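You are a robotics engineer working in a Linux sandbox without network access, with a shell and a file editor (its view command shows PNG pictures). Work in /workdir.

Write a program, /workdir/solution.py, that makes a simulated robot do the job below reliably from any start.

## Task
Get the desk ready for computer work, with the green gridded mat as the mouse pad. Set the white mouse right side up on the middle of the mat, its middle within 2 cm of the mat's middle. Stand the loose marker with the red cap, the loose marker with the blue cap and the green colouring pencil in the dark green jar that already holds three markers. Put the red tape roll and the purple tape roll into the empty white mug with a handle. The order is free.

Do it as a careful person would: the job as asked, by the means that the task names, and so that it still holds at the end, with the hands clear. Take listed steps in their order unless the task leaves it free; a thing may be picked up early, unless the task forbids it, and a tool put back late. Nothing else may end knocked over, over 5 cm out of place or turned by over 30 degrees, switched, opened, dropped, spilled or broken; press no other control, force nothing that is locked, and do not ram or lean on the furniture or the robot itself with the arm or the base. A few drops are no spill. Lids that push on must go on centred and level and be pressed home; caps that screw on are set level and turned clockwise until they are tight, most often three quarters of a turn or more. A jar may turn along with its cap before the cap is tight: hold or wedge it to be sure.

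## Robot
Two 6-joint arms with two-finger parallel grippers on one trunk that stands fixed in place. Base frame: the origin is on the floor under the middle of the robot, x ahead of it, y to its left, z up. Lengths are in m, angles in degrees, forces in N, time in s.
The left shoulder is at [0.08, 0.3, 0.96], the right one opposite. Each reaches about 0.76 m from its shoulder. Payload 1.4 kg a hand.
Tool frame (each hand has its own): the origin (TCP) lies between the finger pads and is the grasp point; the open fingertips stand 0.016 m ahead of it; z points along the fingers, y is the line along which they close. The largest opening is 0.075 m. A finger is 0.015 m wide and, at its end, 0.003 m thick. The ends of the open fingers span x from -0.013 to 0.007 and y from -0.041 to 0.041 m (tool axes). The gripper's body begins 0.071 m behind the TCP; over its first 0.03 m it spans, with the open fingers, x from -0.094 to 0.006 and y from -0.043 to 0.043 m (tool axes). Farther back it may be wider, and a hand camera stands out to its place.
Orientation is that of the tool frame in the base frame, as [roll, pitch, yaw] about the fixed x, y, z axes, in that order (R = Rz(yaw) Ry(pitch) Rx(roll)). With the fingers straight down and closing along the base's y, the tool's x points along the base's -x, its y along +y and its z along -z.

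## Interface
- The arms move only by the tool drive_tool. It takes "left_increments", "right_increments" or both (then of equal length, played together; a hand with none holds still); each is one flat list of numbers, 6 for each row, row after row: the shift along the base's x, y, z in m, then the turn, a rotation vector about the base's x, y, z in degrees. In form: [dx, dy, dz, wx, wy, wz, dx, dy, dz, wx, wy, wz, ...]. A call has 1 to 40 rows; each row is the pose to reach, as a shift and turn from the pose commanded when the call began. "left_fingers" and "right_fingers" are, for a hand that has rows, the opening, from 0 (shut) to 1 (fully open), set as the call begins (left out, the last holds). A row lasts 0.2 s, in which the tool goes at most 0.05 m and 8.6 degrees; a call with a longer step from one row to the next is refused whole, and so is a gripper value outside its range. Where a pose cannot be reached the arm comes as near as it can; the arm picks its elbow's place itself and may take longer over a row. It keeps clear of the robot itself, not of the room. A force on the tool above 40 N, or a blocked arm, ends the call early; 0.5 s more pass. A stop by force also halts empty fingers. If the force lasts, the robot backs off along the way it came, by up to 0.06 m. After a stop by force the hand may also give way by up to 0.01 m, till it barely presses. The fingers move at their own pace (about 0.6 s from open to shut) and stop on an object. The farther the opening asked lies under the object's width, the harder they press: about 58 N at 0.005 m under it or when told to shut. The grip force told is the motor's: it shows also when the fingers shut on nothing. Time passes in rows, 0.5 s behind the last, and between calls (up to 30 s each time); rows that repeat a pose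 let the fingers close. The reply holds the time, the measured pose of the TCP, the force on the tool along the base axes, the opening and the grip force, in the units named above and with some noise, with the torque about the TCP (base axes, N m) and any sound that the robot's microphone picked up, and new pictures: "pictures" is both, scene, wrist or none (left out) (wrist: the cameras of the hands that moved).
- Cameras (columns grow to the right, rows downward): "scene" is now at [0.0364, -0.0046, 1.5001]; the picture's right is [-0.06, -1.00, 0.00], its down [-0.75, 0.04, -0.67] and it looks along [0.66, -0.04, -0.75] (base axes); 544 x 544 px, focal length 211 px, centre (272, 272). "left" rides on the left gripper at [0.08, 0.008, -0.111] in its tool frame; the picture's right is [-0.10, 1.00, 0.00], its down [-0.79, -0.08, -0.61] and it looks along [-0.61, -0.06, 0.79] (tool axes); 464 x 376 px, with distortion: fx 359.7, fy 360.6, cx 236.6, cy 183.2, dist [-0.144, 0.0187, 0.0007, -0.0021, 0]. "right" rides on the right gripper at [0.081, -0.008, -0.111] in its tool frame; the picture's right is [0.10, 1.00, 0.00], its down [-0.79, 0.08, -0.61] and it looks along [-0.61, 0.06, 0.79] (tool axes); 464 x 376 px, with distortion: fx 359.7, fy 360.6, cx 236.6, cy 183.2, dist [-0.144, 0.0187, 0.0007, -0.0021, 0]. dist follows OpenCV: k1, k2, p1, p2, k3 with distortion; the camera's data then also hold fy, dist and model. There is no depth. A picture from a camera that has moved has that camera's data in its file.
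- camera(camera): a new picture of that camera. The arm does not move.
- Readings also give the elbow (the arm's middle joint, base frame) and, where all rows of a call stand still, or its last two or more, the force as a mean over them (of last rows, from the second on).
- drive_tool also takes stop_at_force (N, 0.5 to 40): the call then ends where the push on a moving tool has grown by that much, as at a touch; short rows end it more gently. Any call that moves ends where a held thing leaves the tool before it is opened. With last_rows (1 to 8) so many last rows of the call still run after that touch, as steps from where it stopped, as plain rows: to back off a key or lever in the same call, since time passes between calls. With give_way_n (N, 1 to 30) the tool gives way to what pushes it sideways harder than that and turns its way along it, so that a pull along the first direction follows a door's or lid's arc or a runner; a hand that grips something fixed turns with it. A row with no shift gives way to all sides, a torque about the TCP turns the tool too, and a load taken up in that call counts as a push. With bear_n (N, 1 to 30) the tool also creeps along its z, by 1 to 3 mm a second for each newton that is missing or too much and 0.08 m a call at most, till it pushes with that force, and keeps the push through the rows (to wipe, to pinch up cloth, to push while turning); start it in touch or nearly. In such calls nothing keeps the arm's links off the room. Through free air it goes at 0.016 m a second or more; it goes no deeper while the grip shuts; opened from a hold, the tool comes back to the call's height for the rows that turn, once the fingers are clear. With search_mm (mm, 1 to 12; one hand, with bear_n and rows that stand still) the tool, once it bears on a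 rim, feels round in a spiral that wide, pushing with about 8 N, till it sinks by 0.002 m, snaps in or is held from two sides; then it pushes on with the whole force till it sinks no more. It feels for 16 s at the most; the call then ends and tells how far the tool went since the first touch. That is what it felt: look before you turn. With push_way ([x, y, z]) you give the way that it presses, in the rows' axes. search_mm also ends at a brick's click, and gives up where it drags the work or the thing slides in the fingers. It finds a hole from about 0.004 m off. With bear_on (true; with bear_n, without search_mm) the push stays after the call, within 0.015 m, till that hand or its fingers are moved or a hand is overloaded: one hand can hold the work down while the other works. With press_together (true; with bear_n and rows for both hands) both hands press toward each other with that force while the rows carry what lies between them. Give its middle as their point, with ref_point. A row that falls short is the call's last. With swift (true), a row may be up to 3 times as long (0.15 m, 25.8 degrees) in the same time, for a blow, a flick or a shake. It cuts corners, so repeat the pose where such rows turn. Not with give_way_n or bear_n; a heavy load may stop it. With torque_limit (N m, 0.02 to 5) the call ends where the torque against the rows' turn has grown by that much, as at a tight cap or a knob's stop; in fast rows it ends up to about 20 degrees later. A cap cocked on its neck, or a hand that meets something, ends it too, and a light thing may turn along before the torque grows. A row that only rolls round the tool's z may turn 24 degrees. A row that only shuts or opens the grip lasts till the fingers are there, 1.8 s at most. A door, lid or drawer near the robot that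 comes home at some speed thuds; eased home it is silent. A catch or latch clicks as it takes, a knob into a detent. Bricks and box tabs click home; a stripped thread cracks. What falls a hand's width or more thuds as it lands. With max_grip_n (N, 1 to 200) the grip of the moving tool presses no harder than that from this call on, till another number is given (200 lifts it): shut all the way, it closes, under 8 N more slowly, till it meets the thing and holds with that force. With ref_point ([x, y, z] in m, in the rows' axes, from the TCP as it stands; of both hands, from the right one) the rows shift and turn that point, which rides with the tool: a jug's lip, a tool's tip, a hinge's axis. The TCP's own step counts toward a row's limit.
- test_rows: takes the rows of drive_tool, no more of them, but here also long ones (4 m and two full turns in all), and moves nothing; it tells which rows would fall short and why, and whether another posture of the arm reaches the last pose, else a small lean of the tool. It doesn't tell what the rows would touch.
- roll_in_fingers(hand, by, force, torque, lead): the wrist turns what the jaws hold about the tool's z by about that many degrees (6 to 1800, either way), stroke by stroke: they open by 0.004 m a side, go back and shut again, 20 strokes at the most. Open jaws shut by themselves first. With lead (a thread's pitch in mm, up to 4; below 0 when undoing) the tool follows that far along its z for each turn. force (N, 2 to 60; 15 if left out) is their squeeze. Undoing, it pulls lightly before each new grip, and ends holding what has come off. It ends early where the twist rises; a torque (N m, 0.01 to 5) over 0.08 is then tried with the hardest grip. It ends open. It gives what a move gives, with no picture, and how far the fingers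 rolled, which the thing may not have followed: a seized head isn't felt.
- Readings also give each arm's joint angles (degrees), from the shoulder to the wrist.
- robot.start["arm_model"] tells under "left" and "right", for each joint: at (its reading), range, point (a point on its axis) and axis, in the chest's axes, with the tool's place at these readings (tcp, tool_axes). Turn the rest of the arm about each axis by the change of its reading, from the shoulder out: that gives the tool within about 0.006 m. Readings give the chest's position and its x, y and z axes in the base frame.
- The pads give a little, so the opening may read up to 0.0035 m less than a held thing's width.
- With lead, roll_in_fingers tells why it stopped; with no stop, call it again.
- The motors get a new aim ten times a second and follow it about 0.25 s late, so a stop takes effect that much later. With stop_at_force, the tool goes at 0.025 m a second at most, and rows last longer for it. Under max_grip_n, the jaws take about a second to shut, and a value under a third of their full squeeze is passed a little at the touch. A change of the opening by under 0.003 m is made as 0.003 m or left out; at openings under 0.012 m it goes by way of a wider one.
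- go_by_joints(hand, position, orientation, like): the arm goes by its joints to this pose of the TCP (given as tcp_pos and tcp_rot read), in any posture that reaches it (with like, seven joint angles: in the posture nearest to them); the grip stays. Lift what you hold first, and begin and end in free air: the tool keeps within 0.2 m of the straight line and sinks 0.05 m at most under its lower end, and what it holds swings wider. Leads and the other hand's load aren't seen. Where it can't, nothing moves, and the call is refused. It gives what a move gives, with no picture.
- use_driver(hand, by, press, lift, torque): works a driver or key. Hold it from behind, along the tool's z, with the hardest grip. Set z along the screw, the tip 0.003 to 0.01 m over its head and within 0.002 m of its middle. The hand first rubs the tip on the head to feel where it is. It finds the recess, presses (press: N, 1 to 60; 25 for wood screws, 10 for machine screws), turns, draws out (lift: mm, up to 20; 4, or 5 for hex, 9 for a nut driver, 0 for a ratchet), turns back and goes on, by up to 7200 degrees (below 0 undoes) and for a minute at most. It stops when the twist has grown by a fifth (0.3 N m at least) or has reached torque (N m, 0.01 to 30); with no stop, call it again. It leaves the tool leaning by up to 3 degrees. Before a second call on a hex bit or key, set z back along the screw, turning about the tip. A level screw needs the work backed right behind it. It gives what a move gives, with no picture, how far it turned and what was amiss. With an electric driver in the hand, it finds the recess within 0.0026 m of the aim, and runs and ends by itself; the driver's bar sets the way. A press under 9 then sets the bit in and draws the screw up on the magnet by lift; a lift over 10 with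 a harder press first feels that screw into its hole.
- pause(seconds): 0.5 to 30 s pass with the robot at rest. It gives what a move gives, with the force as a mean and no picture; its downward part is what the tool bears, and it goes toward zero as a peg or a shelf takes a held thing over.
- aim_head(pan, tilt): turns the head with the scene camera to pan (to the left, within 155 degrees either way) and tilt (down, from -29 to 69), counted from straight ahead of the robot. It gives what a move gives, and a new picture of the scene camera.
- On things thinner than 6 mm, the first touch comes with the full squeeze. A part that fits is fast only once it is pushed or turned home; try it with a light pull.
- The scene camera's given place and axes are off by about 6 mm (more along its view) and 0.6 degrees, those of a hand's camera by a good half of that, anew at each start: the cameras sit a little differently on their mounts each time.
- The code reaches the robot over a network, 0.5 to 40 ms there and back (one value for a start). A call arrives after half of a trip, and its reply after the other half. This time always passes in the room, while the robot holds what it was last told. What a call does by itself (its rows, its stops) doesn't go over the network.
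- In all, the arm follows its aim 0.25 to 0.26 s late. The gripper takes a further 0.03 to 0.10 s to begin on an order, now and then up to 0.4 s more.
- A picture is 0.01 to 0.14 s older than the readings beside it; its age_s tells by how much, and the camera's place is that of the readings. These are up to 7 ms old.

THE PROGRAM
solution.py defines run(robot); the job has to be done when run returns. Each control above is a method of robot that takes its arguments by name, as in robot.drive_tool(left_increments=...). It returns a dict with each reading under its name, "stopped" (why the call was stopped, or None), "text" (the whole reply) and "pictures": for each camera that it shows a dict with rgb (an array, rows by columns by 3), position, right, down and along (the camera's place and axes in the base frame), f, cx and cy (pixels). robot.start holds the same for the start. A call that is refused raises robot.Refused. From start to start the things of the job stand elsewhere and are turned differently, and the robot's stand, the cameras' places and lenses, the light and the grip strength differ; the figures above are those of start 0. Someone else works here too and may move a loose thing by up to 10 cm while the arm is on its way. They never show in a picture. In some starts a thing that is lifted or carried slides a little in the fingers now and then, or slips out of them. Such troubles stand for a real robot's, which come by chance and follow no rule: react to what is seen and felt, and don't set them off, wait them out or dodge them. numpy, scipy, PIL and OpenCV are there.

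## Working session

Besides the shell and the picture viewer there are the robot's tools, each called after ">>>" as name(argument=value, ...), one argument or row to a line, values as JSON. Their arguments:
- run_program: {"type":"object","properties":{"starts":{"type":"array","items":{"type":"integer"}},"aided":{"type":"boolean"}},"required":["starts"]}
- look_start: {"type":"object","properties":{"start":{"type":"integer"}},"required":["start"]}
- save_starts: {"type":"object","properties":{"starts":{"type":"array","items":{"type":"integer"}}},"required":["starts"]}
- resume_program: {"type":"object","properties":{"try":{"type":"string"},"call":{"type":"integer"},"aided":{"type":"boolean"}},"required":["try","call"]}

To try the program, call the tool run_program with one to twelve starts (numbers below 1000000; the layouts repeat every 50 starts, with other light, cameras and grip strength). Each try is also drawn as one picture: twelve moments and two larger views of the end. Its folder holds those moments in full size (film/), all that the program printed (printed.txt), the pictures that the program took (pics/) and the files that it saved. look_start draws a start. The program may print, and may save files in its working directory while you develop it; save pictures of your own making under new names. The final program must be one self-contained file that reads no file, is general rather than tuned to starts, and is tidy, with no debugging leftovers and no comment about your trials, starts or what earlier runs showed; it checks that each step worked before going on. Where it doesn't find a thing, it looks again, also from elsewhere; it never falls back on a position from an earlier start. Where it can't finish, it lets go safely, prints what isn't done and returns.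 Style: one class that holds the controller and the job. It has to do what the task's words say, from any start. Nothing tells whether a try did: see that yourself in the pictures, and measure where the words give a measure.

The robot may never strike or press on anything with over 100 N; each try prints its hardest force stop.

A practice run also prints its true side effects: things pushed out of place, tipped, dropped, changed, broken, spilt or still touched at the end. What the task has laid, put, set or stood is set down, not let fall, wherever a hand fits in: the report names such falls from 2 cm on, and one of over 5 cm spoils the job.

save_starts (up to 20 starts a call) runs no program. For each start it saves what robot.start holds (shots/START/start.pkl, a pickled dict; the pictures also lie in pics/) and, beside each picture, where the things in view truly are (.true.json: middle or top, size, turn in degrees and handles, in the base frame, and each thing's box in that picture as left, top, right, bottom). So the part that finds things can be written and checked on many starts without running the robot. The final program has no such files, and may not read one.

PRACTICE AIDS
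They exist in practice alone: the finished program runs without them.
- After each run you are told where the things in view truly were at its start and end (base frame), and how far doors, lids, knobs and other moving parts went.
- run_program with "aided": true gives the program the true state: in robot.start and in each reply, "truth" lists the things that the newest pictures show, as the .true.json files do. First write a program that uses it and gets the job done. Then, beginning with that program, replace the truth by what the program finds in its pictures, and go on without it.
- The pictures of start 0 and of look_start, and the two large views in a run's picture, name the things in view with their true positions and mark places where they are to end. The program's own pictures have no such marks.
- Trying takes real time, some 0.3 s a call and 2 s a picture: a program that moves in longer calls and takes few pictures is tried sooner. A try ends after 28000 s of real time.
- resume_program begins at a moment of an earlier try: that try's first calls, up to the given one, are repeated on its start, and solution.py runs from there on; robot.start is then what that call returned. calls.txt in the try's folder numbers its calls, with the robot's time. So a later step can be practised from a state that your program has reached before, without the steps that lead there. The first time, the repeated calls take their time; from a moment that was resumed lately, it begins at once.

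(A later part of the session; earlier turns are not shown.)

```bash
cd /workdir && cat src/d_*.py src/e_*.py
```

```text
# ---------------------------------------------------------------- things and how to hold them

def pen_shape(long, radius, anchor, sides, ends):
    """A pen along x. Its edges are sought at sides (x, y, part) and ends (x, way, part)."""
    half = long / 2 - radius
    return Record(kind="pen", half=np.array([half, 0.0]), radius=radius, height=2 * radius, thin=0.8 * radius,
                  sides=np.array(sides), ends=np.array(ends), anchor=anchor, overhang=0.05, tries=200,
                  sure=0.75 if anchor else 0.6, pinched=2 * radius + np.array([-0.004, 0.004]), released=2 * radius + 0.007,
                  balls=np.array([[x, 0, 0, radius] for x in np.linspace(-half, half, 9)]))


def round_shape(kind, radius, inner, height, sure):
    return Record(kind=kind, half=np.zeros(2), radius=radius, inner=inner, height=height, thin=0.004, anchor=0.0,
                  stations=np.linspace(-0.4, 0.4, int(height / 0.012)) * height, overhang=0.0, tries=4000,
                  sure=sure, pinched=radius - inner + np.array([-0.005, 0.007]), released=radius - inner + 0.0105,
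                  balls=np.c_[(radius - height / 2) * level(np.arange(8) * np.pi / 4), np.full(8, height / 2)])


MARKER = pen_shape(0.14, 0.0062, 0.048,
                   [[x, y, 0] for x in np.r_[-0.064, np.linspace(0.03, 0.064, 6)] for y in (0.0063, -0.0063)]
                   + [[x, y, 1] for x in np.linspace(-0.054, 0.02, 9) for y in (0.0056, -0.0056)],
                   [[0.07, 1, 0], [0.07, 1, 0], [0.025, -1, 0], [-0.069, -1, 0]])
PENCIL = pen_shape(0.158, 0.0035, 0.0, [[x, y, y > 0] for x in np.linspace(-0.068, 0.068, 18) for y in (0.0035, -0.0035)],
                   [[0.073 * way, way, part] for way in (1, -1) for part in (0, 1)])
ROLL = round_shape("roll", 0.023, 0.0145, 0.015, 0.7)
MUG = round_shape("mug", 0.04, 0.036, 0.095, 0.68)
JAR = round_shape("jar", 0.0345, 0.0325, 0.1, 0.63)
CANDLE = round_shape("candle", 0.04, 0.04, 0.087, 0.43)
MOUSE = Record(kind="mouse", half=np.array([0.0185, 0.0]), radius=0.029, height=0.033, thin=0.01, anchor=0.0,
               dome=np.array([0.049, 0.0295, 0.0165]), overhang=0.0, tries=1500, sure=0.85, pinched=(0.053, 0.066),
               balls=np.array([[x, y, 0, 0.0165] for x, y in ((0.031, 0), (-0.031, 0), (0, 0.0125), (0, -0.0125))]))
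VESSEL_FLOOR = DESK + 0.005
# How far someone else may move a thing.
FARTHEST_SHIFT = 0.1
# What an edge that is out of sight scores; one that is plainly there scores about 1.
UNSEEN = 0.2


def make_thing(name, shape, colours, vessel=None):
    """Something to be found on the desk; place is None while it is not known to lie there."""
    return Record(name=name, shape=shape, colours=colours, vessel=vessel, place=None, axes=None,
                  missed_at=None, missed_with=[], done=False, failures=0, relays=0)


def solids_of(thing):
    """The body of a thing on the desk, and then what stands out of it."""
    shape, yaw = thing.shape, heading(thing.axes[:, 0])
    solids = [block(thing.place, yaw, shape.half, shape.height + 0.001, shape.radius)]
    if shape is MUG:
        solids.append(block(thing.place + 0.055 * level(yaw), yaw, (0.016, 0.0), 0.085, 0.007))
    if shape is JAR:
        solids.append(post(thing.place, 0.028, 0.15))
    return solids


def load_of(shape, place, axes):
    """Spheres that cover a thing with this pose."""
    return np.c_[place + shape.balls[:, :3] @ axes.T, shape.balls[:, 3]]


def biting(points, axes, tip_height):
    """Tool places that put the fingers' middle line through points, their lowest corner at a height."""
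    rise = axes[:, 2]
    corner = np.abs(rise[:, 0]) * 0.006
    back = (tip_height + corner - points[:, 2]) / (rise @ FINGER_WAY)
    return points - apply(axes, FINGER_TIP - back[:, None] * FINGER_WAY)


def pen_grasps(shape, near_end):
    """Grasps across a pen, with its longer part toward the tool's x."""
    insets = (0.013, 0.023) if near_end else (0.05, 0.07, 0.03, 0.016, 0.095, 0.12)
    end, inset, lean, side = combinations((0, np.pi), insets, np.radians(np.arange(-25, 26, 5)),
                                          np.radians(np.arange(-12, 13, 3))).T
    axes = tool_axes(end, 0.0, side) @ about("y", lean)
    points = level(end) * (shape.half[0] + shape.radius - inset)[:, None]
    opening = 2 * shape.radius + 0.013
    cost = (side * 0.033 / shape.radius) ** 2 * 4 + ((lean - 0.12) / 0.35) ** 2 + 20 * np.abs(inset - insets[0])
    tips = -shape.radius + np.abs(np.sin(side)) * opening / 4
    return biting(points, axes, tips), axes, cost, opening


def roll_grasps(shape, _):
    """Grasps on the wall of a roll, one finger in its hole."""
    azimuth, lean, wall = combinations(np.radians(np.arange(0, 360, 10)), np.radians(np.arange(0, 56, 5)), (1, -1)).T
    axes = tool_axes(azimuth, lean)
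    points = axes[:, :, 1] * (0.0165 * wall)[:, None] + shape.height / 2 * UP
    return biting(points, axes, 0.003 - shape.height / 2), axes, ((lean - 0.33) / 0.3) ** 2, 0.028


def mouse_grasps(shape, _):
    """Grasps across the middle of the mouse; where room is short, askew and with one finger close to it."""
    end, skew, lean, side, offset = combinations((0, np.pi), np.radians([-20, -10, 0, 10, 20]), np.radians(np.arange(-10, 51, 7.5)),
                                                 np.radians([-10, -5, 0, 5, 10]), (-1, -0.5, 0, 0.5, 1)).T
    axes = tool_axes(end + skew, 0.0, side) @ about("y", -lean)
    spare = FULL_OPENING / 2 - length(axes[:, :, 1] * shape.dome) - 0.002
    points = axes[:, :, 1] * (offset * spare)[:, None] - 0.006 * UP
    tips = 0.002 - shape.height / 2 + np.abs(np.sin(side)) * FULL_OPENING / 2
    cost = ((lean - 0.25) / 0.4) ** 2 + (side / 0.09) ** 2 + (skew / 0.2) ** 2 + 2 * offset ** 2
    return biting(points, axes, tips), axes, cost, FULL_OPENING


def approach(places, axes):
    """Strokes that come to these tool poses from behind and, at last, from above."""
    above = places + 0.025 * UP
    return np.stack([above + 0.035 * unit(UP - 2 * axes[:, :, 2]), above, places], 1)


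def grasps_of(arm, thing, solids, near_end=True):
    """The grasps that an arm can make on a thing, easiest first; poses are in the thing's own axes."""
    family = {"pen": pen_grasps, "roll": roll_grasps, "mouse": mouse_grasps}[thing.shape.kind]
    places, axes, cost, opening = family(thing.shape, near_end)
    strokes = approach(thing.place + places @ thing.axes.T, thing.axes @ axes)
    q, cramp = stroke_costs(arm, strokes, thing.axes @ axes, solids, opening, NO_LOAD)
    cost = cost + cramp + likeness(thing.axes @ axes, thing.missed_with)
    return [Record(arm=arm, place=places[k], axes=axes[k], opening=opening, hover=q[k, 0], cost=cost[k])
            for k in np.argsort(cost) if np.isfinite(cost[k])]


def hold_of(shape, grasp):
    """Pose of a thing in the tool frame once it is held by this grasp."""
    place = -grasp.place @ grasp.axes
    place[1] = np.copysign((shape.radius + shape.inner) / 2, place[1]) if shape.kind == "roll" else 0.0
    return Record(shape=shape, place=place, axes=grasp.axes.T, opening=grasp.opening)


def cheapest(strokes, extra=0.0):
    """The best of many strokes, or None."""
    cost = strokes.cost + extra
    if not np.isfinite(cost).any():
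        return None
    k = np.argmin(cost)
    return Record(joints=strokes.joints[k], places=strokes.places[k], axes=strokes.axes[k], cost=strokes.cost[k])


def apart(axes, others):
    """Roughly the angle between orientations."""
    return np.linalg.norm(axes - others, axis=(-2, -1)) / np.sqrt(2)


def likeness(axes, failed):
    """A cost for orientations that are like those that have failed."""
    return sum(8 * ramp(apart(axes, other), 0.5, 0.0) for other in failed)


def lay_strokes(arm, hold, spots, yaws, cost, solids):
    """Ways to lay the held thing down on these spots, each turned by the yaw that goes with it."""
    axes = about("z", yaws) @ hold.axes.T
    places = approach(spots + hold.shape.height / 2 * UP - axes @ hold.place, axes)
    q, cramp = stroke_costs(arm, places, axes, solids, hold.opening, load_of(hold.shape, hold.place, hold.axes))
    return Record(joints=q, places=places, axes=axes, cost=cost + cramp)


@cache
def mug_entries(place, axis):
    """The ways in which a hand fits into the mug with a roll that has this place and axis in the tool frame.

    Gives the hand's orientations, the TCP's place from the middle of the rim as the
    lowest point enters, how much deeper it can go, and the roll's depth then.
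    """
    across = unit(np.cross(axis, [0.0, 1.0, 0.0]))
    rim = ROLL.radius * level(np.arange(16) * np.pi / 8)[:, :2] @ [across, np.cross(axis, across)]
    faces = [place + rim + way * ROLL.height / 2 * np.array(axis) for way in (1, -1)]
    points = np.concatenate(faces + [finger_points(0.017, np.arange(0.016, -0.051, -0.003))])
    axes = tool_axes(0.0, *combinations(np.radians(np.arange(0, 51, 5)), np.radians(np.arange(-25, 26, 5))).T)
    turned = points @ axes.transpose(0, 2, 1)
    flat, lowest = turned[..., :2], turned[..., 2].min(1)
    depth, middle, fitting = np.zeros(len(axes)), np.zeros((len(axes), 2)), np.arange(len(axes))
    for trial in np.arange(0.03, 0.075, 0.002):
        inside = (turned[fitting, :, 2] < (lowest[fitting] + trial)[:, None])[..., None]
        centre = (np.where(inside, flat[fitting], 1).min(1) + np.where(inside, flat[fitting], -1).max(1)) / 2
        for share in 0.09 / np.arange(2, 14):
            away = np.where(inside, flat[fitting] - centre[:, None], 0)
            centre += share * away[np.arange(len(away)), np.argmax(length(away), 1)]
        fits = length(away).max(1) < MUG.inner - 0.002
        fitting = fitting[fits]
        depth[fitting], middle[fitting] = trial, centre[fits]
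    sunk = depth + lowest - (axes @ place)[:, 2]
    return [column[depth > 0] for column in (axes, -at_height(middle, lowest), depth, sunk)]


def mug_strokes(arm, hold, mug, floor, solids):
    """Ways to reach down into the mug with a held roll, the nearer to the floor the better."""
    axes, entry, depth, sunk = mug_entries(tuple(hold.place.round(4)), tuple(hold.axes[:, 2].round(2)))
    k, swing = combinations(np.arange(len(depth)), np.arange(-90, 91, 15)).T
    turned = about("z", heading(mug.place - arm.base) + np.radians(swing))
    entry = at_height(mug.place, DESK + MUG.height) + apply(turned, entry[k])
    places = np.stack([entry + 0.018 * UP, entry - depth[k, None] * UP], 1)
    q, cramp = stroke_costs(arm, places, turned @ axes[k], solids, 0.017, NO_LOAD)
    fall = DESK + MUG.height - sunk[k] - ROLL.height / 2 - floor
    return Record(joints=q, places=places, axes=turned @ axes[k], cost=cramp + (fall / 0.017) ** 3)


def pen_ends(hold):
    """The tip of a held pen that goes down, and the way to it, in the tool frame."""
    way = hold.axes[:, 0] * np.sign(hold.axes[0, 0])
    return hold.place + way * (hold.shape.half[0] + hold.shape.radius), way


def jar_strokes(arm, hold, jar, solids):
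    """Ways to bring a held pen over the jar's rim from the side and to lower it inside the wall."""
    foot, way = pen_ends(hold)
    swing, slant = combinations(np.radians(np.arange(-45, 46, 7.5)), np.radians([0, 3, 6])).T
    azimuth = heading(jar.place - arm.base) + swing
    axes = tool_axes(azimuth, np.arctan2(way[0], way[2]) + slant)
    out, slope = -level(azimuth), -axes @ way
    entry = at_height(jar.place, DESK + JAR.height + 0.016) + out * (JAR.inner - hold.shape.radius - 0.007)
    feet = np.stack([entry + 0.03 * out, entry, entry - slope * (entry[:, 2:] - VESSEL_FLOOR + 0.003)], 1)
    places = feet - (axes @ foot)[:, None]
    q, cramp = stroke_costs(arm, places, axes, solids, 2 * hold.shape.radius + 0.006, NO_LOAD)
    return Record(joints=q, places=places, axes=axes, cost=cramp + (swing / 0.6) ** 2 + (slant / 0.1) ** 2)


def finger_mask(arm, opening):
    """Pixels of a hand camera that the arm's own fingers leave free."""
    view = changed(arm.lens, place=arm.eye + arm.error[12:15], axes=turn(arm.error[15:18]) @ arm.eye_axes)
    points = finger_points(opening, FINGER_PROFILE[:, 0])
    free = np.ones(view.rgb.shape[:2], np.uint8)
    for side in (1, -1):
        cv2.fillConvexPoly(free, cv2.convexHull(project(view, points[points[:, 1] * side > 0]).astype(np.int32)), 0)
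    return cv2.erode(free, np.ones((9, 9))).astype(np.float32)


def viewpoint(arm, points, wanted, solids, blockers=(), distance=0.25):
    """Joints from which the hand camera sees the points, looking as nearly along the wanted way as it can."""
    random = np.random.default_rng(0)
    middle = points.mean(0)
    swing, lean, side, roll, far, up, across = random.uniform(
        [-0.7, -0.3, -0.6, -1.9, 0.75, -0.5, -0.15], [0.7, 1.3, 0.6, 1.9, 1.7, -0.3, 0.15], (8000, 7)).T
    axes = tool_axes(heading(middle - arm.base) + swing, lean, side, roll)
    look = apply(axes, unit(np.c_[up, across, np.ones(len(up))]))
    q = joints_for(arm, middle - look * (far * distance)[:, None] - axes @ arm.eye, axes)
    cost = 6 * length(look - unit(wanted)) + 3 * np.abs(np.log(far)) + 0.2 * np.abs(roll)
    order = np.argsort(np.where(joint_room(arm, q) > 0.08, cost, np.inf))[:min(1500, (joint_room(arm, q) > 0.08).sum())]
    q, cost = q[order], cost[order]
    eyes, eye_axes = eye_pose(arm, q)
    pixels = project(changed(arm.lens, place=eyes[:, None], axes=eye_axes), points)
    seen = sample(cv2.erode(finger_mask(arm, FULL_OPENING), np.ones((21, 21)), borderValue=0), pixels) > 0.5
    for blocker in blockers:
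        rays = points + np.linspace(0.1, 0.8, 8)[:, None, None, None] * (eyes[:, None] - points)
        seen &= distance_to(blocker, rays).min(0) > -0.012
    gap = clearance(arm, q, list(solids) + list(blockers), FULL_OPENING, NO_LOAD)
    cost = np.where(gap > 0.02, cost + 15 * (1 - seen.mean(1)), np.inf)
    return q[np.argmin(cost)] if np.isfinite(cost).any() else None


def whole_arm(arm, q, opening, load):
    """Spheres (x, y, z, radius) that cover an arm from its shoulder to its load."""
    balls = np.column_stack(arm_spheres(arm, q, opening, load))
    upper = np.linspace(np.r_[arm.base, 0.034], balls[4] * [1, 1, 1, 0.7], 6, endpoint=False)
    keep = (balls[:, 3] > 0.015) | (balls[:, 3] == 0) | (np.arange(len(balls)) >= len(balls) - len(load))
    return np.r_[upper, balls[keep]]


def outline_of(arm, postures, opening, load):
    """The arm in these postures, as something for the other arm to keep away from."""
    return Record(spheres=np.concatenate([whole_arm(arm, q, opening, load) for q in postures]) + [0, 0, 0, 0.02])


# ---------------------------------------------------------------- finding things

def desk_tone(views, mat, free):
    """Logarithm of the desk's colour round the mat, which serves as a camera's grey card."""
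    local = combinations(np.arange(-0.17, 0.17, 0.004), np.arange(-0.14, 0.14, 0.004))
    beyond = (np.abs(local) - MAT_HALF).max(1)
    ring = at_height(mat, DESK) + at_height(local[(beyond > 0.008) & (beyond < 0.035)], 0.0) @ about("z", mat[2]).T
    pixels = np.concatenate([sample(np.dstack([view.rgb, free]), project(view, ring)) for view in views])
    return np.log(np.median(pixels[pixels[:, 3] > 0.99, :3], 0) + 6)


def painted(view, tone, free):
    """The view with a map for each colour that matters; free marks the pixels to go by."""
    logs = np.log(blur(view.rgb, 0.6) + 6)
    r, g, b = np.moveaxis(logs - tone + [0.16, 0.0, -0.09], -1, 0)
    warm, cool, light = r - g, b - g, (r + g + b) / 3
    colours = dict(
        red=ramp(warm, 0.3, 0.55) * ramp(cool, -0.4, -0.25) * ramp(cool, 0.3, 0.18) * ramp(r, -1.6, -1.1),
        blue=ramp(cool - warm, 0.25, 0.55) * ramp(warm, 0.05, -0.1) * ramp(cool, 0.05, 0.25),
        purple=ramp(cool, 0.06, 0.2) * ramp(warm, -0.05, 0.06),
        green=ramp(cool - 0.24 * warm, -0.18, -0.42) * ramp(warm, 0.15, 0.0),
        olive=ramp(cool, -0.18, -0.35) * ramp(warm, 0.25, 0.1) * ramp(warm, -0.65, -0.45) * ramp(light, -0.1, -0.4),
        white=ramp(np.abs(warm), 0.18, 0.08) * ramp(np.abs(cool), 0.24, 0.14) * ramp(light, -0.7, -0.2),
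        dark=ramp(light, -0.8, -1.2),
        wood=ramp(np.abs(warm - 0.17), 0.13, 0.07) * ramp(np.abs(cool + 0.1), 0.15, 0.09) * ramp(light, -0.7, -0.4))
    return changed(view, logs=np.dstack([logs, free]).astype(np.float32),
                   colours={name: colour * free for name, colour in colours.items()})


def covered(view, points, grow=2):
    """Pixels within the outline of these points."""
    mask = np.zeros(view.rgb.shape[:2], np.uint8)
    cv2.fillConvexPoly(mask, cv2.convexHull(np.clip(project(view, points), -2000, 2000).round().astype(np.int32)), 1)
    return cv2.dilate(mask, np.ones((2 * grow + 1, 2 * grow + 1))) > 0


def robot_mask(view, arms, postures):
    """Pixels of the head camera that the robot leaves free."""
    plate, pixels = OWN_BODY[0], combinations(*map(np.arange, view.rgb.shape[:2]))[:, ::-1]
    free = distance_to(plate, on_plane(view, pixels, plate.top)) > 0.001
    rays = unit(sight(view, pixels) @ view.axes.T)
    for arm, q in zip(arms, postures):
        for ball in whole_arm(arm, q, arm.opening, arm.load):
            away = ball[:3] - view.place
            free &= rays @ away < np.sqrt(max(away @ away - ball[3] ** 2, 0.0))
    return free.reshape(view.rgb.shape[:2]).astype(np.float32)


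def can(thing, low, high, radius=None):
    """Points on two level circles round a thing, at these heights above the desk."""
    ring = (radius or thing.shape.radius) * level(np.arange(24) * np.pi / 12)
    return np.concatenate([at_height(thing.place, DESK + height) + ring for height in (low, high)])


def without(view, mask):
    """The painted view with some pixels left out."""
    return changed(view, logs=view.logs * np.dstack([np.ones(mask.shape)] * 3 + [~mask]).astype(np.float32),
                   colours={name: colour * ~mask for name, colour in view.colours.items()})


def edges_of(shape, eye):
    """Edges of a shape seen from places in its own axes.

    Gives points and outward directions for each place, and for each point its part
    (0 or 1, for the two colours) and whether the background lies beyond it.
    """
    ring = level(np.arange(24) * np.pi / 12)
    if shape.kind == "pen":
        side = unit(np.cross([1.0, 0.0, 0.0], eye))[:, None]
        x, way, part = np.r_[shape.sides, shape.ends].T
        end = (np.arange(len(x)) >= len(shape.sides))[:, None]
        outward = np.where(end, np.outer(way, [1, 0, 0]), side * way[:, None])
        return np.outer(x, [1, 0, 0]) + outward * ~end, outward, part, np.ones(len(x))
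    if shape.kind == "mouse":
        look = unit(eye / shape.dome)[:, None]
        across = unit(np.cross(look, [0.1, 0.0, 0.0]))
        outward = ring[:, :1] * across + ring[:, 1:2] * np.cross(look, across)
        return outward * shape.dome, outward / shape.dome, np.zeros(24, int), np.ones(24)
    top = np.sign(eye[:, None, 2:]) * shape.height / 2 * UP
    behind = (eye @ ring.T < shape.radius)[..., None]
    flank = level(heading(eye)[:, None] + np.outer(np.arccos(np.minimum(shape.radius / length(eye[:, :2]), 1)), [1, -1]))
    flank = np.repeat(flank, len(shape.stations), 1)
    points = np.concatenate([shape.radius * ring + np.where(behind, top, -top), shape.inner * ring + top,
                             shape.radius * flank + np.outer(np.tile(shape.stations, 2), UP)], 1)
    outward = np.concatenate([ring + 0 * top, -ring + 0 * top, flank], 1)
    part = np.r_[np.zeros(24, int), np.ones(24, int), np.zeros(flank.shape[1], int)]
    return points, outward, part, 1 - part


def match(view, thing, places, axes, reach):
    """For each pose of a thing and each of its parts: the evidence for its edges, and the share of them in sight."""
    eye = apply(axes.transpose(0, 2, 1), view.place - places)
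    points, outward, part, backed = edges_of(thing.shape, eye)
    rays = points - eye[:, None]
    outward = unit(outward - unit(rays) * (outward * unit(rays)).sum(-1, keepdims=True))
    pixel = length(rays)[..., None] / view.focus[0]
    inner, outer = (project(view, places[:, None] + (points + outward * way) @ axes.transpose(0, 2, 1))
                    for way in (-np.minimum(np.maximum(reach, pixel), thing.shape.thin), np.maximum(reach, 1.5 * pixel)))
    within, beyond = sample(view.logs, inner), sample(view.logs, outer)
    seen = np.minimum(within[..., 3], beyond[..., 3]) > 0.99
    edge = np.sqrt(np.minimum(length((within - beyond)[..., :3]), 1.5))
    brighter = (within - beyond)[..., :3].sum(-1) > 0
    parts = []
    for k, colour in enumerate(thing.colours):
        mine = part == k
        if colour in view.colours:
            inside, outside = (sample(view.colours[colour], pixels[:, mine]) for pixels in (inner, outer))
        else:
            inside, outside = 2.0 * brighter[:, mine] if colour == "brighter" else 1.0, 0.0
        gain = inside * (edge[:, mine] + 0.4 * backed[mine]) - 0.5 * outside * backed[mine]
        parts.append([(gain * seen[:, mine]).mean(1), seen[:, mine].mean(1)])
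    return np.transpose(parts, (1, 2, 0))


def overall(scores):
    """One score from those of a thing's parts."""
    return np.exp(np.log(np.maximum(scores, 0.02)).mean(-1))


def best_pose(view, thing, starts, moves, in_sight, pull=0.0):
    """The thing at the pose that best explains the picture, with a score for which a share has to be in sight.

    The search begins at starts (shifts and turns from its present pose) and goes on
    along the given moves, in ever smaller steps; pull favours poses near the present one.
    """
    random = np.random.default_rng(0)
    trials = starts
    for size in 0.6 ** np.arange(7):
        places, axes = thing.place + trials[:, :3], turn(trials[:, 3:]) @ thing.axes
        parts = [match(view, thing, places[k:k + 4000], axes[k:k + 4000], 0.003 * size) for k in range(0, len(trials), 4000)]
        evidence, seen = np.concatenate(parts, 1)
        score = overall(evidence + UNSEEN * (1 - seen))
        order = np.argsort(pull * length(trials * [1, 1, 2, 0.05, 0.05, 0.05]) - score)[:max(3, int(40 * size))]
        trials = np.r_[trials[order], trials[random.choice(order, 500)] + size * random.normal(size=(500, len(moves))) @ moves]
    k = order[0]
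    return changed(thing, place=places[k], axes=axes[k], score=overall(evidence[k] / np.maximum(seen[k], in_sight)))


def sliding(shape):
    """Steps in which a thing may lie differently on the desk."""
    moves = np.diag([0.003, 0.003, 0, 0, 0, 0.003 / max(1.5 * shape.half[0], 1e-9)])
    return moves[[0, 1, 5] if shape.half[0] else [0, 1]]


def search_desk(view, thing, desk):
    """The thing at its likeliest place on the desk."""
    shape, cell = thing.shape, 0.004
    ticks = [np.arange(-half, half, cell) for half in desk.half + shape.overhang]
    ground = at_height(desk.place + at_height(combinations(*ticks), 0.0) @ desk.axes.T, DESK + shape.height / 2)
    colour = sample(view.colours[thing.colours[0]], project(view, ground)).reshape(len(ticks[0]), -1)
    size = 0.5 * shape.radius / cell
    likely = (blur(colour, size) - 0.7 * blur(colour, 3 * size + 1)).ravel()
    yaws = {"pen": np.radians(np.arange(0, 360 if shape.anchor else 180, 4)),
            "mouse": np.radians(np.arange(0, 180, 15))}.get(shape.kind, np.zeros(1))
    cells, yaw = combinations(np.argsort(-likely)[:shape.tries], yaws).T
    starts = np.c_[ground[cells.astype(int)] - shape.anchor * level(yaw), np.outer(yaw, UP)]
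    return best_pose(view, changed(thing, place=np.zeros(3), axes=np.eye(3)), starts, sliding(shape), 0.9)


def search_near(view, thing, moves, spread):
    """The thing at its likeliest pose within some steps of the present one."""
    starts = np.random.default_rng(0).uniform(-1, 1, (4000, len(moves))) * spread @ moves
    return best_pose(view, thing, np.r_[starts, starts[:500] / 3], moves, 0.3, 3.0)


def convincing(found):
    """Whether a find scores high enough and is not the one that a closer look has refuted."""
    return found.score > found.shape.sure and (found.missed_at is None or length(found.place - found.missed_at) > 0.015)


def has_moved(view, thing, found):
    """Whether a find near a thing's known place explains the picture clearly better than that place does."""
    return (0.008 < length(found.place - thing.place) < 1.5 * FARTHEST_SHIFT
            and found.score > search_near(view, thing, sliding(thing.shape) / 3, 2).score + 0.12)


def colour_within(view, thing):
    """Area of a thing's colour in the mouth of its vessel, or just above it."""
    vessel = thing.vessel
    region = can(vessel, MUG.height, MUG.height, MUG.inner) if vessel.shape is MUG else can(vessel, 0.11, 0.15, 0.042)
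    pixel = length(region.mean(0) - view.place) / view.focus[0]
    return (view.colours[thing.colours[0]][covered(view, region, 0)] > 0.7).sum() * pixel ** 2


def is_in(thing, view):
    return view is not None and colour_within(view, thing) > 0.5e-4


def handle_yaw(view, mug):
    """Heading of the mug's handle."""
    yaws = np.radians(np.arange(0, 360, 5))
    out, up = np.array([[0.052, 0.062, 0.071, 0.072, 0.071, 0.062, 0.052], [0.026, 0.028, 0.04, 0.052, 0.064, 0.076, 0.078]])
    points = at_height(mug.place, DESK) + level(yaws)[:, None] * out[:, None] + np.outer(up, UP)
    white = np.where(covered(view, can(mug, 0.0, MUG.height), 0), 0.6, view.colours["white"])
    return yaws[np.argmax(ndimage.gaussian_filter1d(sample(white, project(view, points)).mean(1), 1.0, mode="wrap"))]


def find_desk(view, mat, bearing):
    """The free part of the desk, and blocks for the wall and for what stands to either side."""
    cell = 0.004
    ahead, aside = np.arange(-0.4, 0.45, cell), np.arange(-0.55, 0.55, cell)
    local = at_height(combinations(ahead, aside), 0.0).reshape(len(ahead), len(aside), 3)

    def plan(colour, yaw):
        return sample(view.colours[colour], project(view, at_height(mat, DESK) + local @ about("z", yaw).T))

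    def steps(yaw):
        slope = ndimage.gaussian_filter1d(plan("wood", yaw)[:, np.abs(aside) < 0.32].mean(1), 1.0, order=1)
        return slope * (ahead < -0.03), -slope * (ahead > 0.06)

    yaw = max(bearing + np.radians(np.arange(-45, 45, 0.5)), key=lambda yaw: sum(step.max() for step in steps(yaw)))
    front, back = (ahead[np.argmax(step)] for step in steps(yaw))
    rows = (ahead > front) & (ahead < back)
    logs = sample(view.logs, project(view, at_height(mat, DESK) + local[rows] @ about("z", yaw).T))[..., :3]
    seam = np.percentile(length(ndimage.gaussian_filter1d(logs, 0.8, axis=1, order=1)), 30, axis=0)
    wood = np.where(aside < -0.15, np.percentile(plan("wood", yaw)[rows], 80, axis=0), 1)
    unbroken = np.roll(np.minimum.accumulate(wood[::-1])[::-1], -3)
    right = aside[np.argmax(ndimage.uniform_filter1d(seam, 3) * unbroken * ramp(aside, -0.55, -0.15) ** 0.5 * (aside < -0.15))]

    def box(near, far, low, high, height):
        middle = at_height(mat, 0.0) + about("z", yaw) @ [(near + far) / 2, (low + high) / 2, 0]
        return block(middle, yaw, ((far - near) / 2, (high - low) / 2), height)

    def corner(colour, deep, wide, beyond):
        """Near right corner of the best patch of a colour that lies more than so far left of the mat."""
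        picture = plan(colour, yaw)
        n, m = int(deep / cell), int(wide / cell)
        kernel = np.zeros((n + 4, m + 2), np.float32)
        kernel[4:, 2:], kernel[4:, :2], kernel[:4, 2:] = 1 / (n * m), -0.2 / n, -0.08 / m
        fit = cv2.filter2D(picture, -1, kernel, anchor=(2, 4), borderType=cv2.BORDER_CONSTANT)
        fit *= np.outer((ahead > front) & (ahead < back - 0.8 * deep), (aside > beyond) & (aside < 0.42))
        i, j = np.unravel_index(np.argmax(fit), fit.shape)
        return (ahead[i] - cell / 2, aside[j] - cell / 2) if fit[i, j] > 0.4 else None

    furniture = [box(back + 0.02, back + 0.5, -1.0, 1.0, 1.0), box(front - 0.05, back, right - 0.5, right - 0.045, 0.17)]
    stand = corner("dark", 0.17, 0.009, 0.1)
    keyboard = corner("white", 0.11, 0.09, stand[1] - 0.04 if stand else 0.1)
    if keyboard:
        furniture.append(box(keyboard[0], keyboard[0] + 0.125, keyboard[1], keyboard[1] + 0.4, 0.016))
    if stand:
        furniture.append(box(stand[0] - 0.014, back, stand[1] - 0.007, stand[1] + 0.3, 0.155))
    left = min([found[1] for found in (keyboard, stand) if found] + [0.35])
    return box(front + 0.008, back, right, left, 0.0), furniture
```

```bash
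cd /workdir && cat src/m_*.py src/n_*.py src/o_*.py
```

```text
# ---------------------------------------------------------------- the job

class DeskJob:
    """The robot, what is known of the desk, and the steps of the job. A step that fails raises RuntimeError."""

    def __init__(self, robot):
        self.robot = robot
        self.reply = robot.start
        self.arms = [make_arm(robot.start, hand) for hand in ("left", "right")]
        self.head_error = np.zeros(6)
        self.bearing = np.radians(robot.start["head pan, tilt"][0])
        self.mat, self.desk, self.furniture = None, None, []
        self.mug = make_thing("white mug", MUG, ("white", "brighter"))
        self.jar = make_thing("dark green jar", JAR, ("olive", None))
        self.standing = [self.mug, self.jar, make_thing("candle", CANDLE, ("dark", None))]
        self.mouse = make_thing("white mouse", MOUSE, ("white",))
        self.loose = [make_thing("red tape roll", ROLL, ("red", "red"), self.mug),
                      make_thing("purple tape roll", ROLL, ("purple", "purple"), self.mug),
                      make_thing("marker with the red cap", MARKER, ("red", "white"), self.jar),
                      make_thing("marker with the blue cap", MARKER, ("blue", "white"), self.jar),
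                      make_thing("green pencil", PENCIL, ("green", "green"), self.jar), self.mouse]

    # ---- readings

    def call(self, control, **arguments):
        self.reply = {**self.reply, **getattr(self.robot, control)(**arguments)}
        return self.reply

    def joints(self, arm):
        q = read_joints(self.reply, arm.hand)
        return q - JOINT_PLAY * np.clip((arm.aim - q) / np.radians(0.12), -1, 1)

    def pose(self, arm):
        return true_pose(arm, self.joints(arm))

    def width(self, arm):
        return self.reply[arm.hand + "_grip_width"]

    def head_view(self, pan, tilt):
        reply = self.call("aim_head", pan=float(np.clip(np.degrees(pan), -150, 150)), tilt=float(np.degrees(tilt)))
        return corrected_head(make_view(reply["pictures"]["scene"]), self.head_error)

    def hand_view(self, arm):
        self.drive(arm, [arm.aim], pictures="wrist")
        return from_hand(make_view(self.reply["pictures"][arm.hand]), arm, self.joints(arm))

    # ---- motion

    def drive(self, arm, path, opening=None, **options):
        """Play joint waypoints, one a row."""
        if opening is not None:
            arm.opening = opening
            options[arm.hand + "_fingers"] = float(opening / FULL_OPENING)
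        for first in range(0, len(path), 40):
            part = np.array(path[first:first + 40])
            places, axes = forward(arm, part)
            rows = np.c_[places - arm.command[0], np.degrees(turn_vector(axes @ arm.command[1].T))]
            reply = self.call("drive_tool", **{arm.hand + "_increments": rows.ravel().tolist()}, **options)
            if reply["stopped"] or "out of reach" in reply["text"]:
                arm.command, arm.aim = read_pose(reply, arm.hand), read_joints(reply, arm.hand)
                raise RuntimeError(reply["stopped"] or f"the {arm.hand} arm fell short of a pose")
            arm.command, arm.aim = (places[-1], axes[-1]), part[-1]

    def rows_to(self, arm, start, goal, step=0.04):
        """Evenly spaced joint waypoints whose tool steps fit into rows."""
        fine = np.linspace(start, goal, 31)
        places, axes = forward(arm, fine)
        shift = length(np.diff(places, axis=0)).max()
        swing = length(turn_vector(axes[1:] @ axes[:-1].transpose(0, 2, 1))).max()
        count = int(np.ceil(30 * max(shift / step, swing / np.radians(190 * step), 1e-6)))
        return list(np.linspace(start, goal, count + 1)[1:])

    def travel(self, arm, waypoints, step=0.04, **options):
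        """Go through joint waypoints, leading each joint by what friction holds it back."""
        path, last, lead = [], self.joints(arm), arm.aim - self.joints(arm)
        for goal in waypoints:
            way = goal - last
            lead = np.clip(lead + 4 * way, *JOINT_DRAG)
            command = np.clip(goal + lead, arm.limits[:, 0] + 0.005, arm.limits[:, 1] - 0.005)
            path += self.rows_to(arm, path[-1] if path else arm.aim, command, step)
            last = goal
        self.drive(arm, path + path[-1:], **options)

    def settle(self, arm, goal, tolerance=0.0015):
        """Nudge the command until the tool rests at the goal."""
        for _ in range(3):
            if length(true_pose(arm, goal)[0] - self.pose(arm)[0]) < tolerance:
                break
            gap, lead = goal - self.joints(arm), arm.aim - self.joints(arm)
            breakaway = np.where(gap > 0, np.maximum(lead, 0.7 * JOINT_DRAG[1]), np.minimum(lead, 0.7 * JOINT_DRAG[0]))
            command = np.where(np.abs(gap) > np.radians(0.1), goal + breakaway, arm.aim)
            self.drive(arm, [command] * 2)

    def slide(self, arm, place, axes, step=0.02):
        """Move the tool along a straight line; returns the joints at its end."""
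        path = straight(arm, *self.pose(arm), place, axes, step)
        if np.isnan(path).any():
            raise RuntimeError(f"a straight move is out of the {arm.hand} arm's reach")
        self.travel(arm, path, 1.5 * step)
        return path[-1]

    def lower(self, arm, place, axes):
        """Bring the tool down to a place in short steps, as far as it goes freely; returns the height left."""
        way = self.pose(arm)[0] - place
        for left in np.r_[np.arange(length(way) - 0.015, 0.012, -0.015), 0.008, 0.004, 0.0]:
            goal = place + left * unit(way)
            self.slide(arm, goal, axes, step=0.01)
            if self.pose(arm)[0][2] > goal[2] + 0.006:
                break
        return self.pose(arm)[0][2] - place[2]

    def move(self, arm, goal, solids=None, **options):
        """Go to a posture round the things on the desk and the other arm, slowly where the way is narrow."""
        solids = (solids or self.solids()) + [self.outline(self.other(arm))]
        for margin, step in ((0.025, 0.04), (0.01, 0.015)):
            path = find_path(arm, self.joints(arm), goal, solids, margin)
            if path is not None:
                return self.travel(arm, path, step, **options)
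        raise RuntimeError(f"the {arm.hand} arm finds no way through")

    def grip(self, arm, opening):
        self.drive(arm, [arm.aim] * 3, opening)
        arm.opening = self.width(arm)

    def other(self, arm):
        return self.arms[arm is self.arms[0]]

    def outline(self, arm):
        return outline_of(arm, [self.joints(arm)], arm.opening, arm.load)

    def solids(self, *left_out):
        """What the arms keep away from, but for some things."""
        names = [thing.name for thing in left_out]
        known = [solid for thing in self.standing + self.loose
                 if thing.place is not None and thing.name not in names for solid in solids_of(thing)]
        lost = [post(thing.missed_at, thing.shape.radius + FARTHEST_SHIFT, 0.15 if thing is self.jar else thing.shape.height)
                for thing in self.standing if thing.place is None and thing.missed_at is not None]
        return OWN_BODY + self.furniture + known + lost

    def folded(self, arm, azimuth, out=0.0):
        """Joints that hold the hand high and close to its shoulder, or farther out."""
        place = at_height(arm.base + (0.29 + out) * level(azimuth), DESK + 0.27)
        return inverse(arm, place, tool_axes(azimuth, 0.25 + 2 * out))

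    def park(self, arm):
        """Swing the arm outward until it no longer hides the desk from the head."""
        aside = np.clip(-arm.sign * self.bearing, 0.0, 0.85)
        goal = self.folded(arm, -arm.sign * (0.6 + 2.1 * aside), 0.3 * aside)
        if length(goal - self.joints(arm)) > 0.08:
            self.move(arm, goal)

    def park_both(self):
        for arm in sorted(self.arms, key=lambda arm: -self.pose(arm)[0][2]):
            self.park(arm)

    # ---- calibration

    def calibrate(self):
        for arm in self.arms:
            self.travel(arm, [self.folded(arm, arm.sign * self.joints(arm)[0])])
        self.calibrate_head()
        self.survey(self.loose)
        for arm in self.arms:
            if not any(self.calibrate_arm(arm, seed) for seed in range(3)):
                raise RuntimeError(f"the {arm.hand} hand's camera cannot make out the mat's grid")

    def calibrate_head(self):
        for offset in np.radians([0, 45, -45, 90, -90]):
            mat = find_mat(self.head_view(self.bearing + offset, np.radians(50)))
            if mat is not None:
                break
            self.park_both()
        else:
            raise RuntimeError("the mat is nowhere to be seen")
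        self.bearing = heading(mat)
        self.park_both()
        views = [self.head_view(self.bearing + pan, tilt)
                 for pan, tilt in np.radians([[0, 68], [40, 55], [-40, 55], [-25, 30], [25, 30], [0, 28]])]
        found = find_mat(views[0])
        self.mat, self.head_error = fit_mat(views, mat if found is None else found)

    def calibration_poses(self, arm, solids, seed):
        """Postures from which the hand camera sees the mat, chosen to tell the most about the arm."""
        middle = at_height(self.mat, MAT_TOP)
        lean, side, roll, distance, dx, dy = np.random.default_rng(seed).uniform(
            [-0.3, -0.7, -2.0, 0.2, -0.04, -0.04], [1.0, 0.7, 2.0, 0.34, 0.04, 0.04], (6000, 6)).T
        axes = tool_axes(heading(middle - arm.base), lean, side, roll)
        look = axes @ unit([-0.45, 0, 0.89])
        places = middle + np.c_[dx, dy, 0 * dx] - look * distance[:, None] - axes @ arm.eye
        q = inverse(arm, places, axes)
        q = q[(joint_room(arm, q) > 0.08) & (places[:, 2] > DESK + 0.13) & (look[:, 2] < -0.6)
              & (places[:, 2] + (axes @ arm.eye)[:, 2] > DESK + 0.2) & (length((places - middle)[:, :2]) < 0.14)]
        q = q[clearance(arm, q, solids, FULL_OPENING, NO_LOAD) > 0.02]
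        place, axes = eye_pose(arm, q, 0 * ERROR_SPREAD)
        slopes = []
        for error in np.diag(ERROR_SPREAD):
            moved, turned = eye_pose(arm, q, error)
            slopes.append(np.c_[(moved - place) / 0.001, turn_vector(turned @ axes.transpose(0, 2, 1)) / 0.003])
        slopes = np.stack(slopes, -1)
        gains = slopes.transpose(0, 2, 1) @ slopes
        known, chosen = np.eye(len(ERROR_SPREAD)), []
        for _ in range(8):
            chosen.append(np.argmax(np.linalg.slogdet(known + gains)[1]))
            known = known + gains[chosen[-1]]
            gains[length(q - q[chosen[-1]]) < 0.3] = 0
        return sorted(q[chosen], key=lambda joints: joints[5])

    def calibrate_arm(self, arm, seed):
        """Measure the arm's errors over the mat; False if the pictures do not bear them out."""
        solids = [changed(solid, radius=solid.radius + 0.02, top=solid.top + 0.02) for solid in self.solids()]
        sightings, views, postures = [], [], []
        for q in self.calibration_poses(arm, solids, seed):
            if not self.attempt(self.move, arm, q, solids):
                continue
            views.append(self.hand_view(arm))
            postures.append(self.joints(arm))
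            seen = pose_from_grid(views[-1], self.mat)
            if seen is not None:
                sightings.append((postures[-1], *seen))
                arm.error = fit_arm(arm, sightings)
        self.park(arm)
        if self.follow_mat(self.overview()) or len(sightings) < 6:
            arm.error = 0 * ERROR_SPREAD
            return False
        arm.error = fit_arm(arm, sightings, eye_shift(arm, np.mean([view.rgb for view in views], 0)))
        arm.tone = desk_tone([from_hand(view, arm, q) for view, q in zip(views, postures)], self.mat,
                             finger_mask(arm, FULL_OPENING))
        return (length(arm_misfit(arm, sightings, arm.error)[:, :3]) < 0.003).sum() >= 6

    # ---- looking

    def overview(self, pan=0.0, tilt=0.45):
        """The desk as the head sees it; it is largest toward the picture's edge."""
        view = self.head_view(self.bearing + pan, tilt)
        free = robot_mask(view, self.arms, [self.joints(arm) for arm in self.arms])
        return painted(view, desk_tone([view], self.mat, free), free)

    def close_view(self, arm):
        return painted(self.hand_view(arm), arm.tone, finger_mask(arm, self.width(arm)))

    def look_at(self, points, way, distance):
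        """A close view of some points, from the nearer arm that gets there."""
        for arm in sorted(self.arms, key=lambda arm: length(points.mean(0) - arm.base)):
            q = viewpoint(arm, points, way, self.solids(), distance=distance)
            if q is not None:
                self.park(self.other(arm))
                self.move(arm, q, opening=FULL_OPENING)
                return self.close_view(arm)
        return self.overview()

    def follow_mat(self, view):
        """Note the mat's new place if it has been moved, and tell whether it has."""
        found = find_mat(view)
        mat = self.mat if found is None else fit_mat([view], found, 0.01)[0]
        moved = length((mat - self.mat)[:2]) + 0.1 * abs(np.sin(mat[2] - self.mat[2])) > 0.006
        self.mat = mat if moved else self.mat
        return moved

    def search(self, view, thing):
        """The likeliest pose of a thing on the desk, the tall things that could be mistaken for it aside."""
        for tall in self.standing:
            if tall is not thing and tall.place is not None:
                view = without(view, covered(view, can(tall, 0.0, tall.shape.height + 0.04 * (tall is self.jar)), 1))
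        found = search_desk(view, thing, self.desk)
        return changed(found, axes=about("z", handle_yaw(view, found))) if thing is self.mug else found

    def survey(self, things):
        """Look over the desk for these things and the tall ones, with the arms out of the way."""
        self.attempt(self.park_both)
        view = self.overview()
        self.follow_mat(view)
        if self.desk is None:
            self.desk, self.furniture = find_desk(view, self.mat, self.bearing)
        for thing in self.standing:
            found = self.search(view, thing)
            if convincing(found) and (thing.place is None or has_moved(view, thing, found)):
                thing.place, thing.axes = found.place, found.axes
        for thing in things:
            found = self.search(view, thing)
            thing.place, thing.axes = (found.place, found.axes) if convincing(found) else (None, None)

    def further_views(self):
        """The desk from other turns of the head, and then part by part from the hands."""
        yield from (self.overview(pan, tilt) for pan, tilt in ((0.5, 0.6), (-0.5, 0.6)))
        corners = combinations((-0.06, 0.06), (-0.06, 0.06), (0.0,))
        for aside, ahead in ((0.7, -0.45), (0.7, 0.6), (0.0, 0.6), (0.0, -0.45), (-0.7, -0.45), (-0.7, 0.6)):
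            middle = np.r_[self.desk.half * [ahead, aside], DESK]
            yield self.look_at(self.desk.place + (middle + corners) @ self.desk.axes.T, -UP, 0.3)

    def seek(self, thing):
        """Look for a thing from more and more places."""
        best = changed(thing, score=0.0)
        for view in self.further_views():
            best = max(best, self.search(view, thing), key=lambda found: found.score)
            if best.score > thing.shape.sure:
                break
        if best.score < 0.7 * thing.shape.sure:
            raise RuntimeError(f"the {thing.name} is nowhere to be seen")
        thing.place, thing.axes = best.place, best.axes

    def measure(self, view, thing):
        """Correct the pose of a thing from a close view."""
        on_mat = (np.abs((thing.place - at_height(self.mat, 0.0)) @ about("z", self.mat[2]))[:2] < MAT_HALF).all()
        thing.place = at_height(thing.place, (MAT_TOP if on_mat else DESK) + thing.shape.height / 2)
        found = search_near(view, thing, sliding(thing.shape), 6 if thing.shape.half[0] else 18)
        if found.score < 0.6 * thing.shape.sure:
            thing.missed_at, thing.place = thing.place, None
            raise RuntimeError(f"the {thing.name} is not where it was seen")
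        thing.place, thing.axes, thing.missed_at = found.place, found.axes, None

    def measure_hold(self, view, arm, thing):
        """Correct how a thing lies in the fingers; returns the view without it."""
        tool, axes = self.pose(arm)
        held = changed(thing, place=tool + axes @ arm.hold.place, axes=axes @ arm.hold.axes)
        swivel = 0.04 * axes[:, 1]
        moves = np.array([np.r_[0.002 * axes[:, 0], 0, 0, 0], np.r_[0.001 * axes[:, 2], 0, 0, 0],
                          np.r_[np.cross(swivel, held.place - tool - axes @ FINGER_TIP), swivel]])
        found = search_near(view, held, moves, 8)
        if found.score > 0.4:
            held = found
            self.carry(arm, changed(arm.hold, place=(held.place - tool) @ axes, axes=axes.T @ held.axes))
        balls = load_of(thing.shape, held.place, held.axes)
        corners = balls[:, None, :3] + balls[:, None, 3:] * combinations(*[(-1, 1)] * 3)
        return without(view, covered(view, corners.reshape(-1, 3)))

    def inspect(self, vessel):
        """Make sure of a vessel from close by; returns the view."""
        if vessel.place is None:
            self.seek(vessel)
        way = level(self.bearing) * (0.35 if vessel is self.mug else 0.8) - UP
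        view = self.look_at(can(vessel, 0.03, vessel.shape.height + 0.02)[::4], way, 0.28)
        self.measure(view, vessel)
        return view
```

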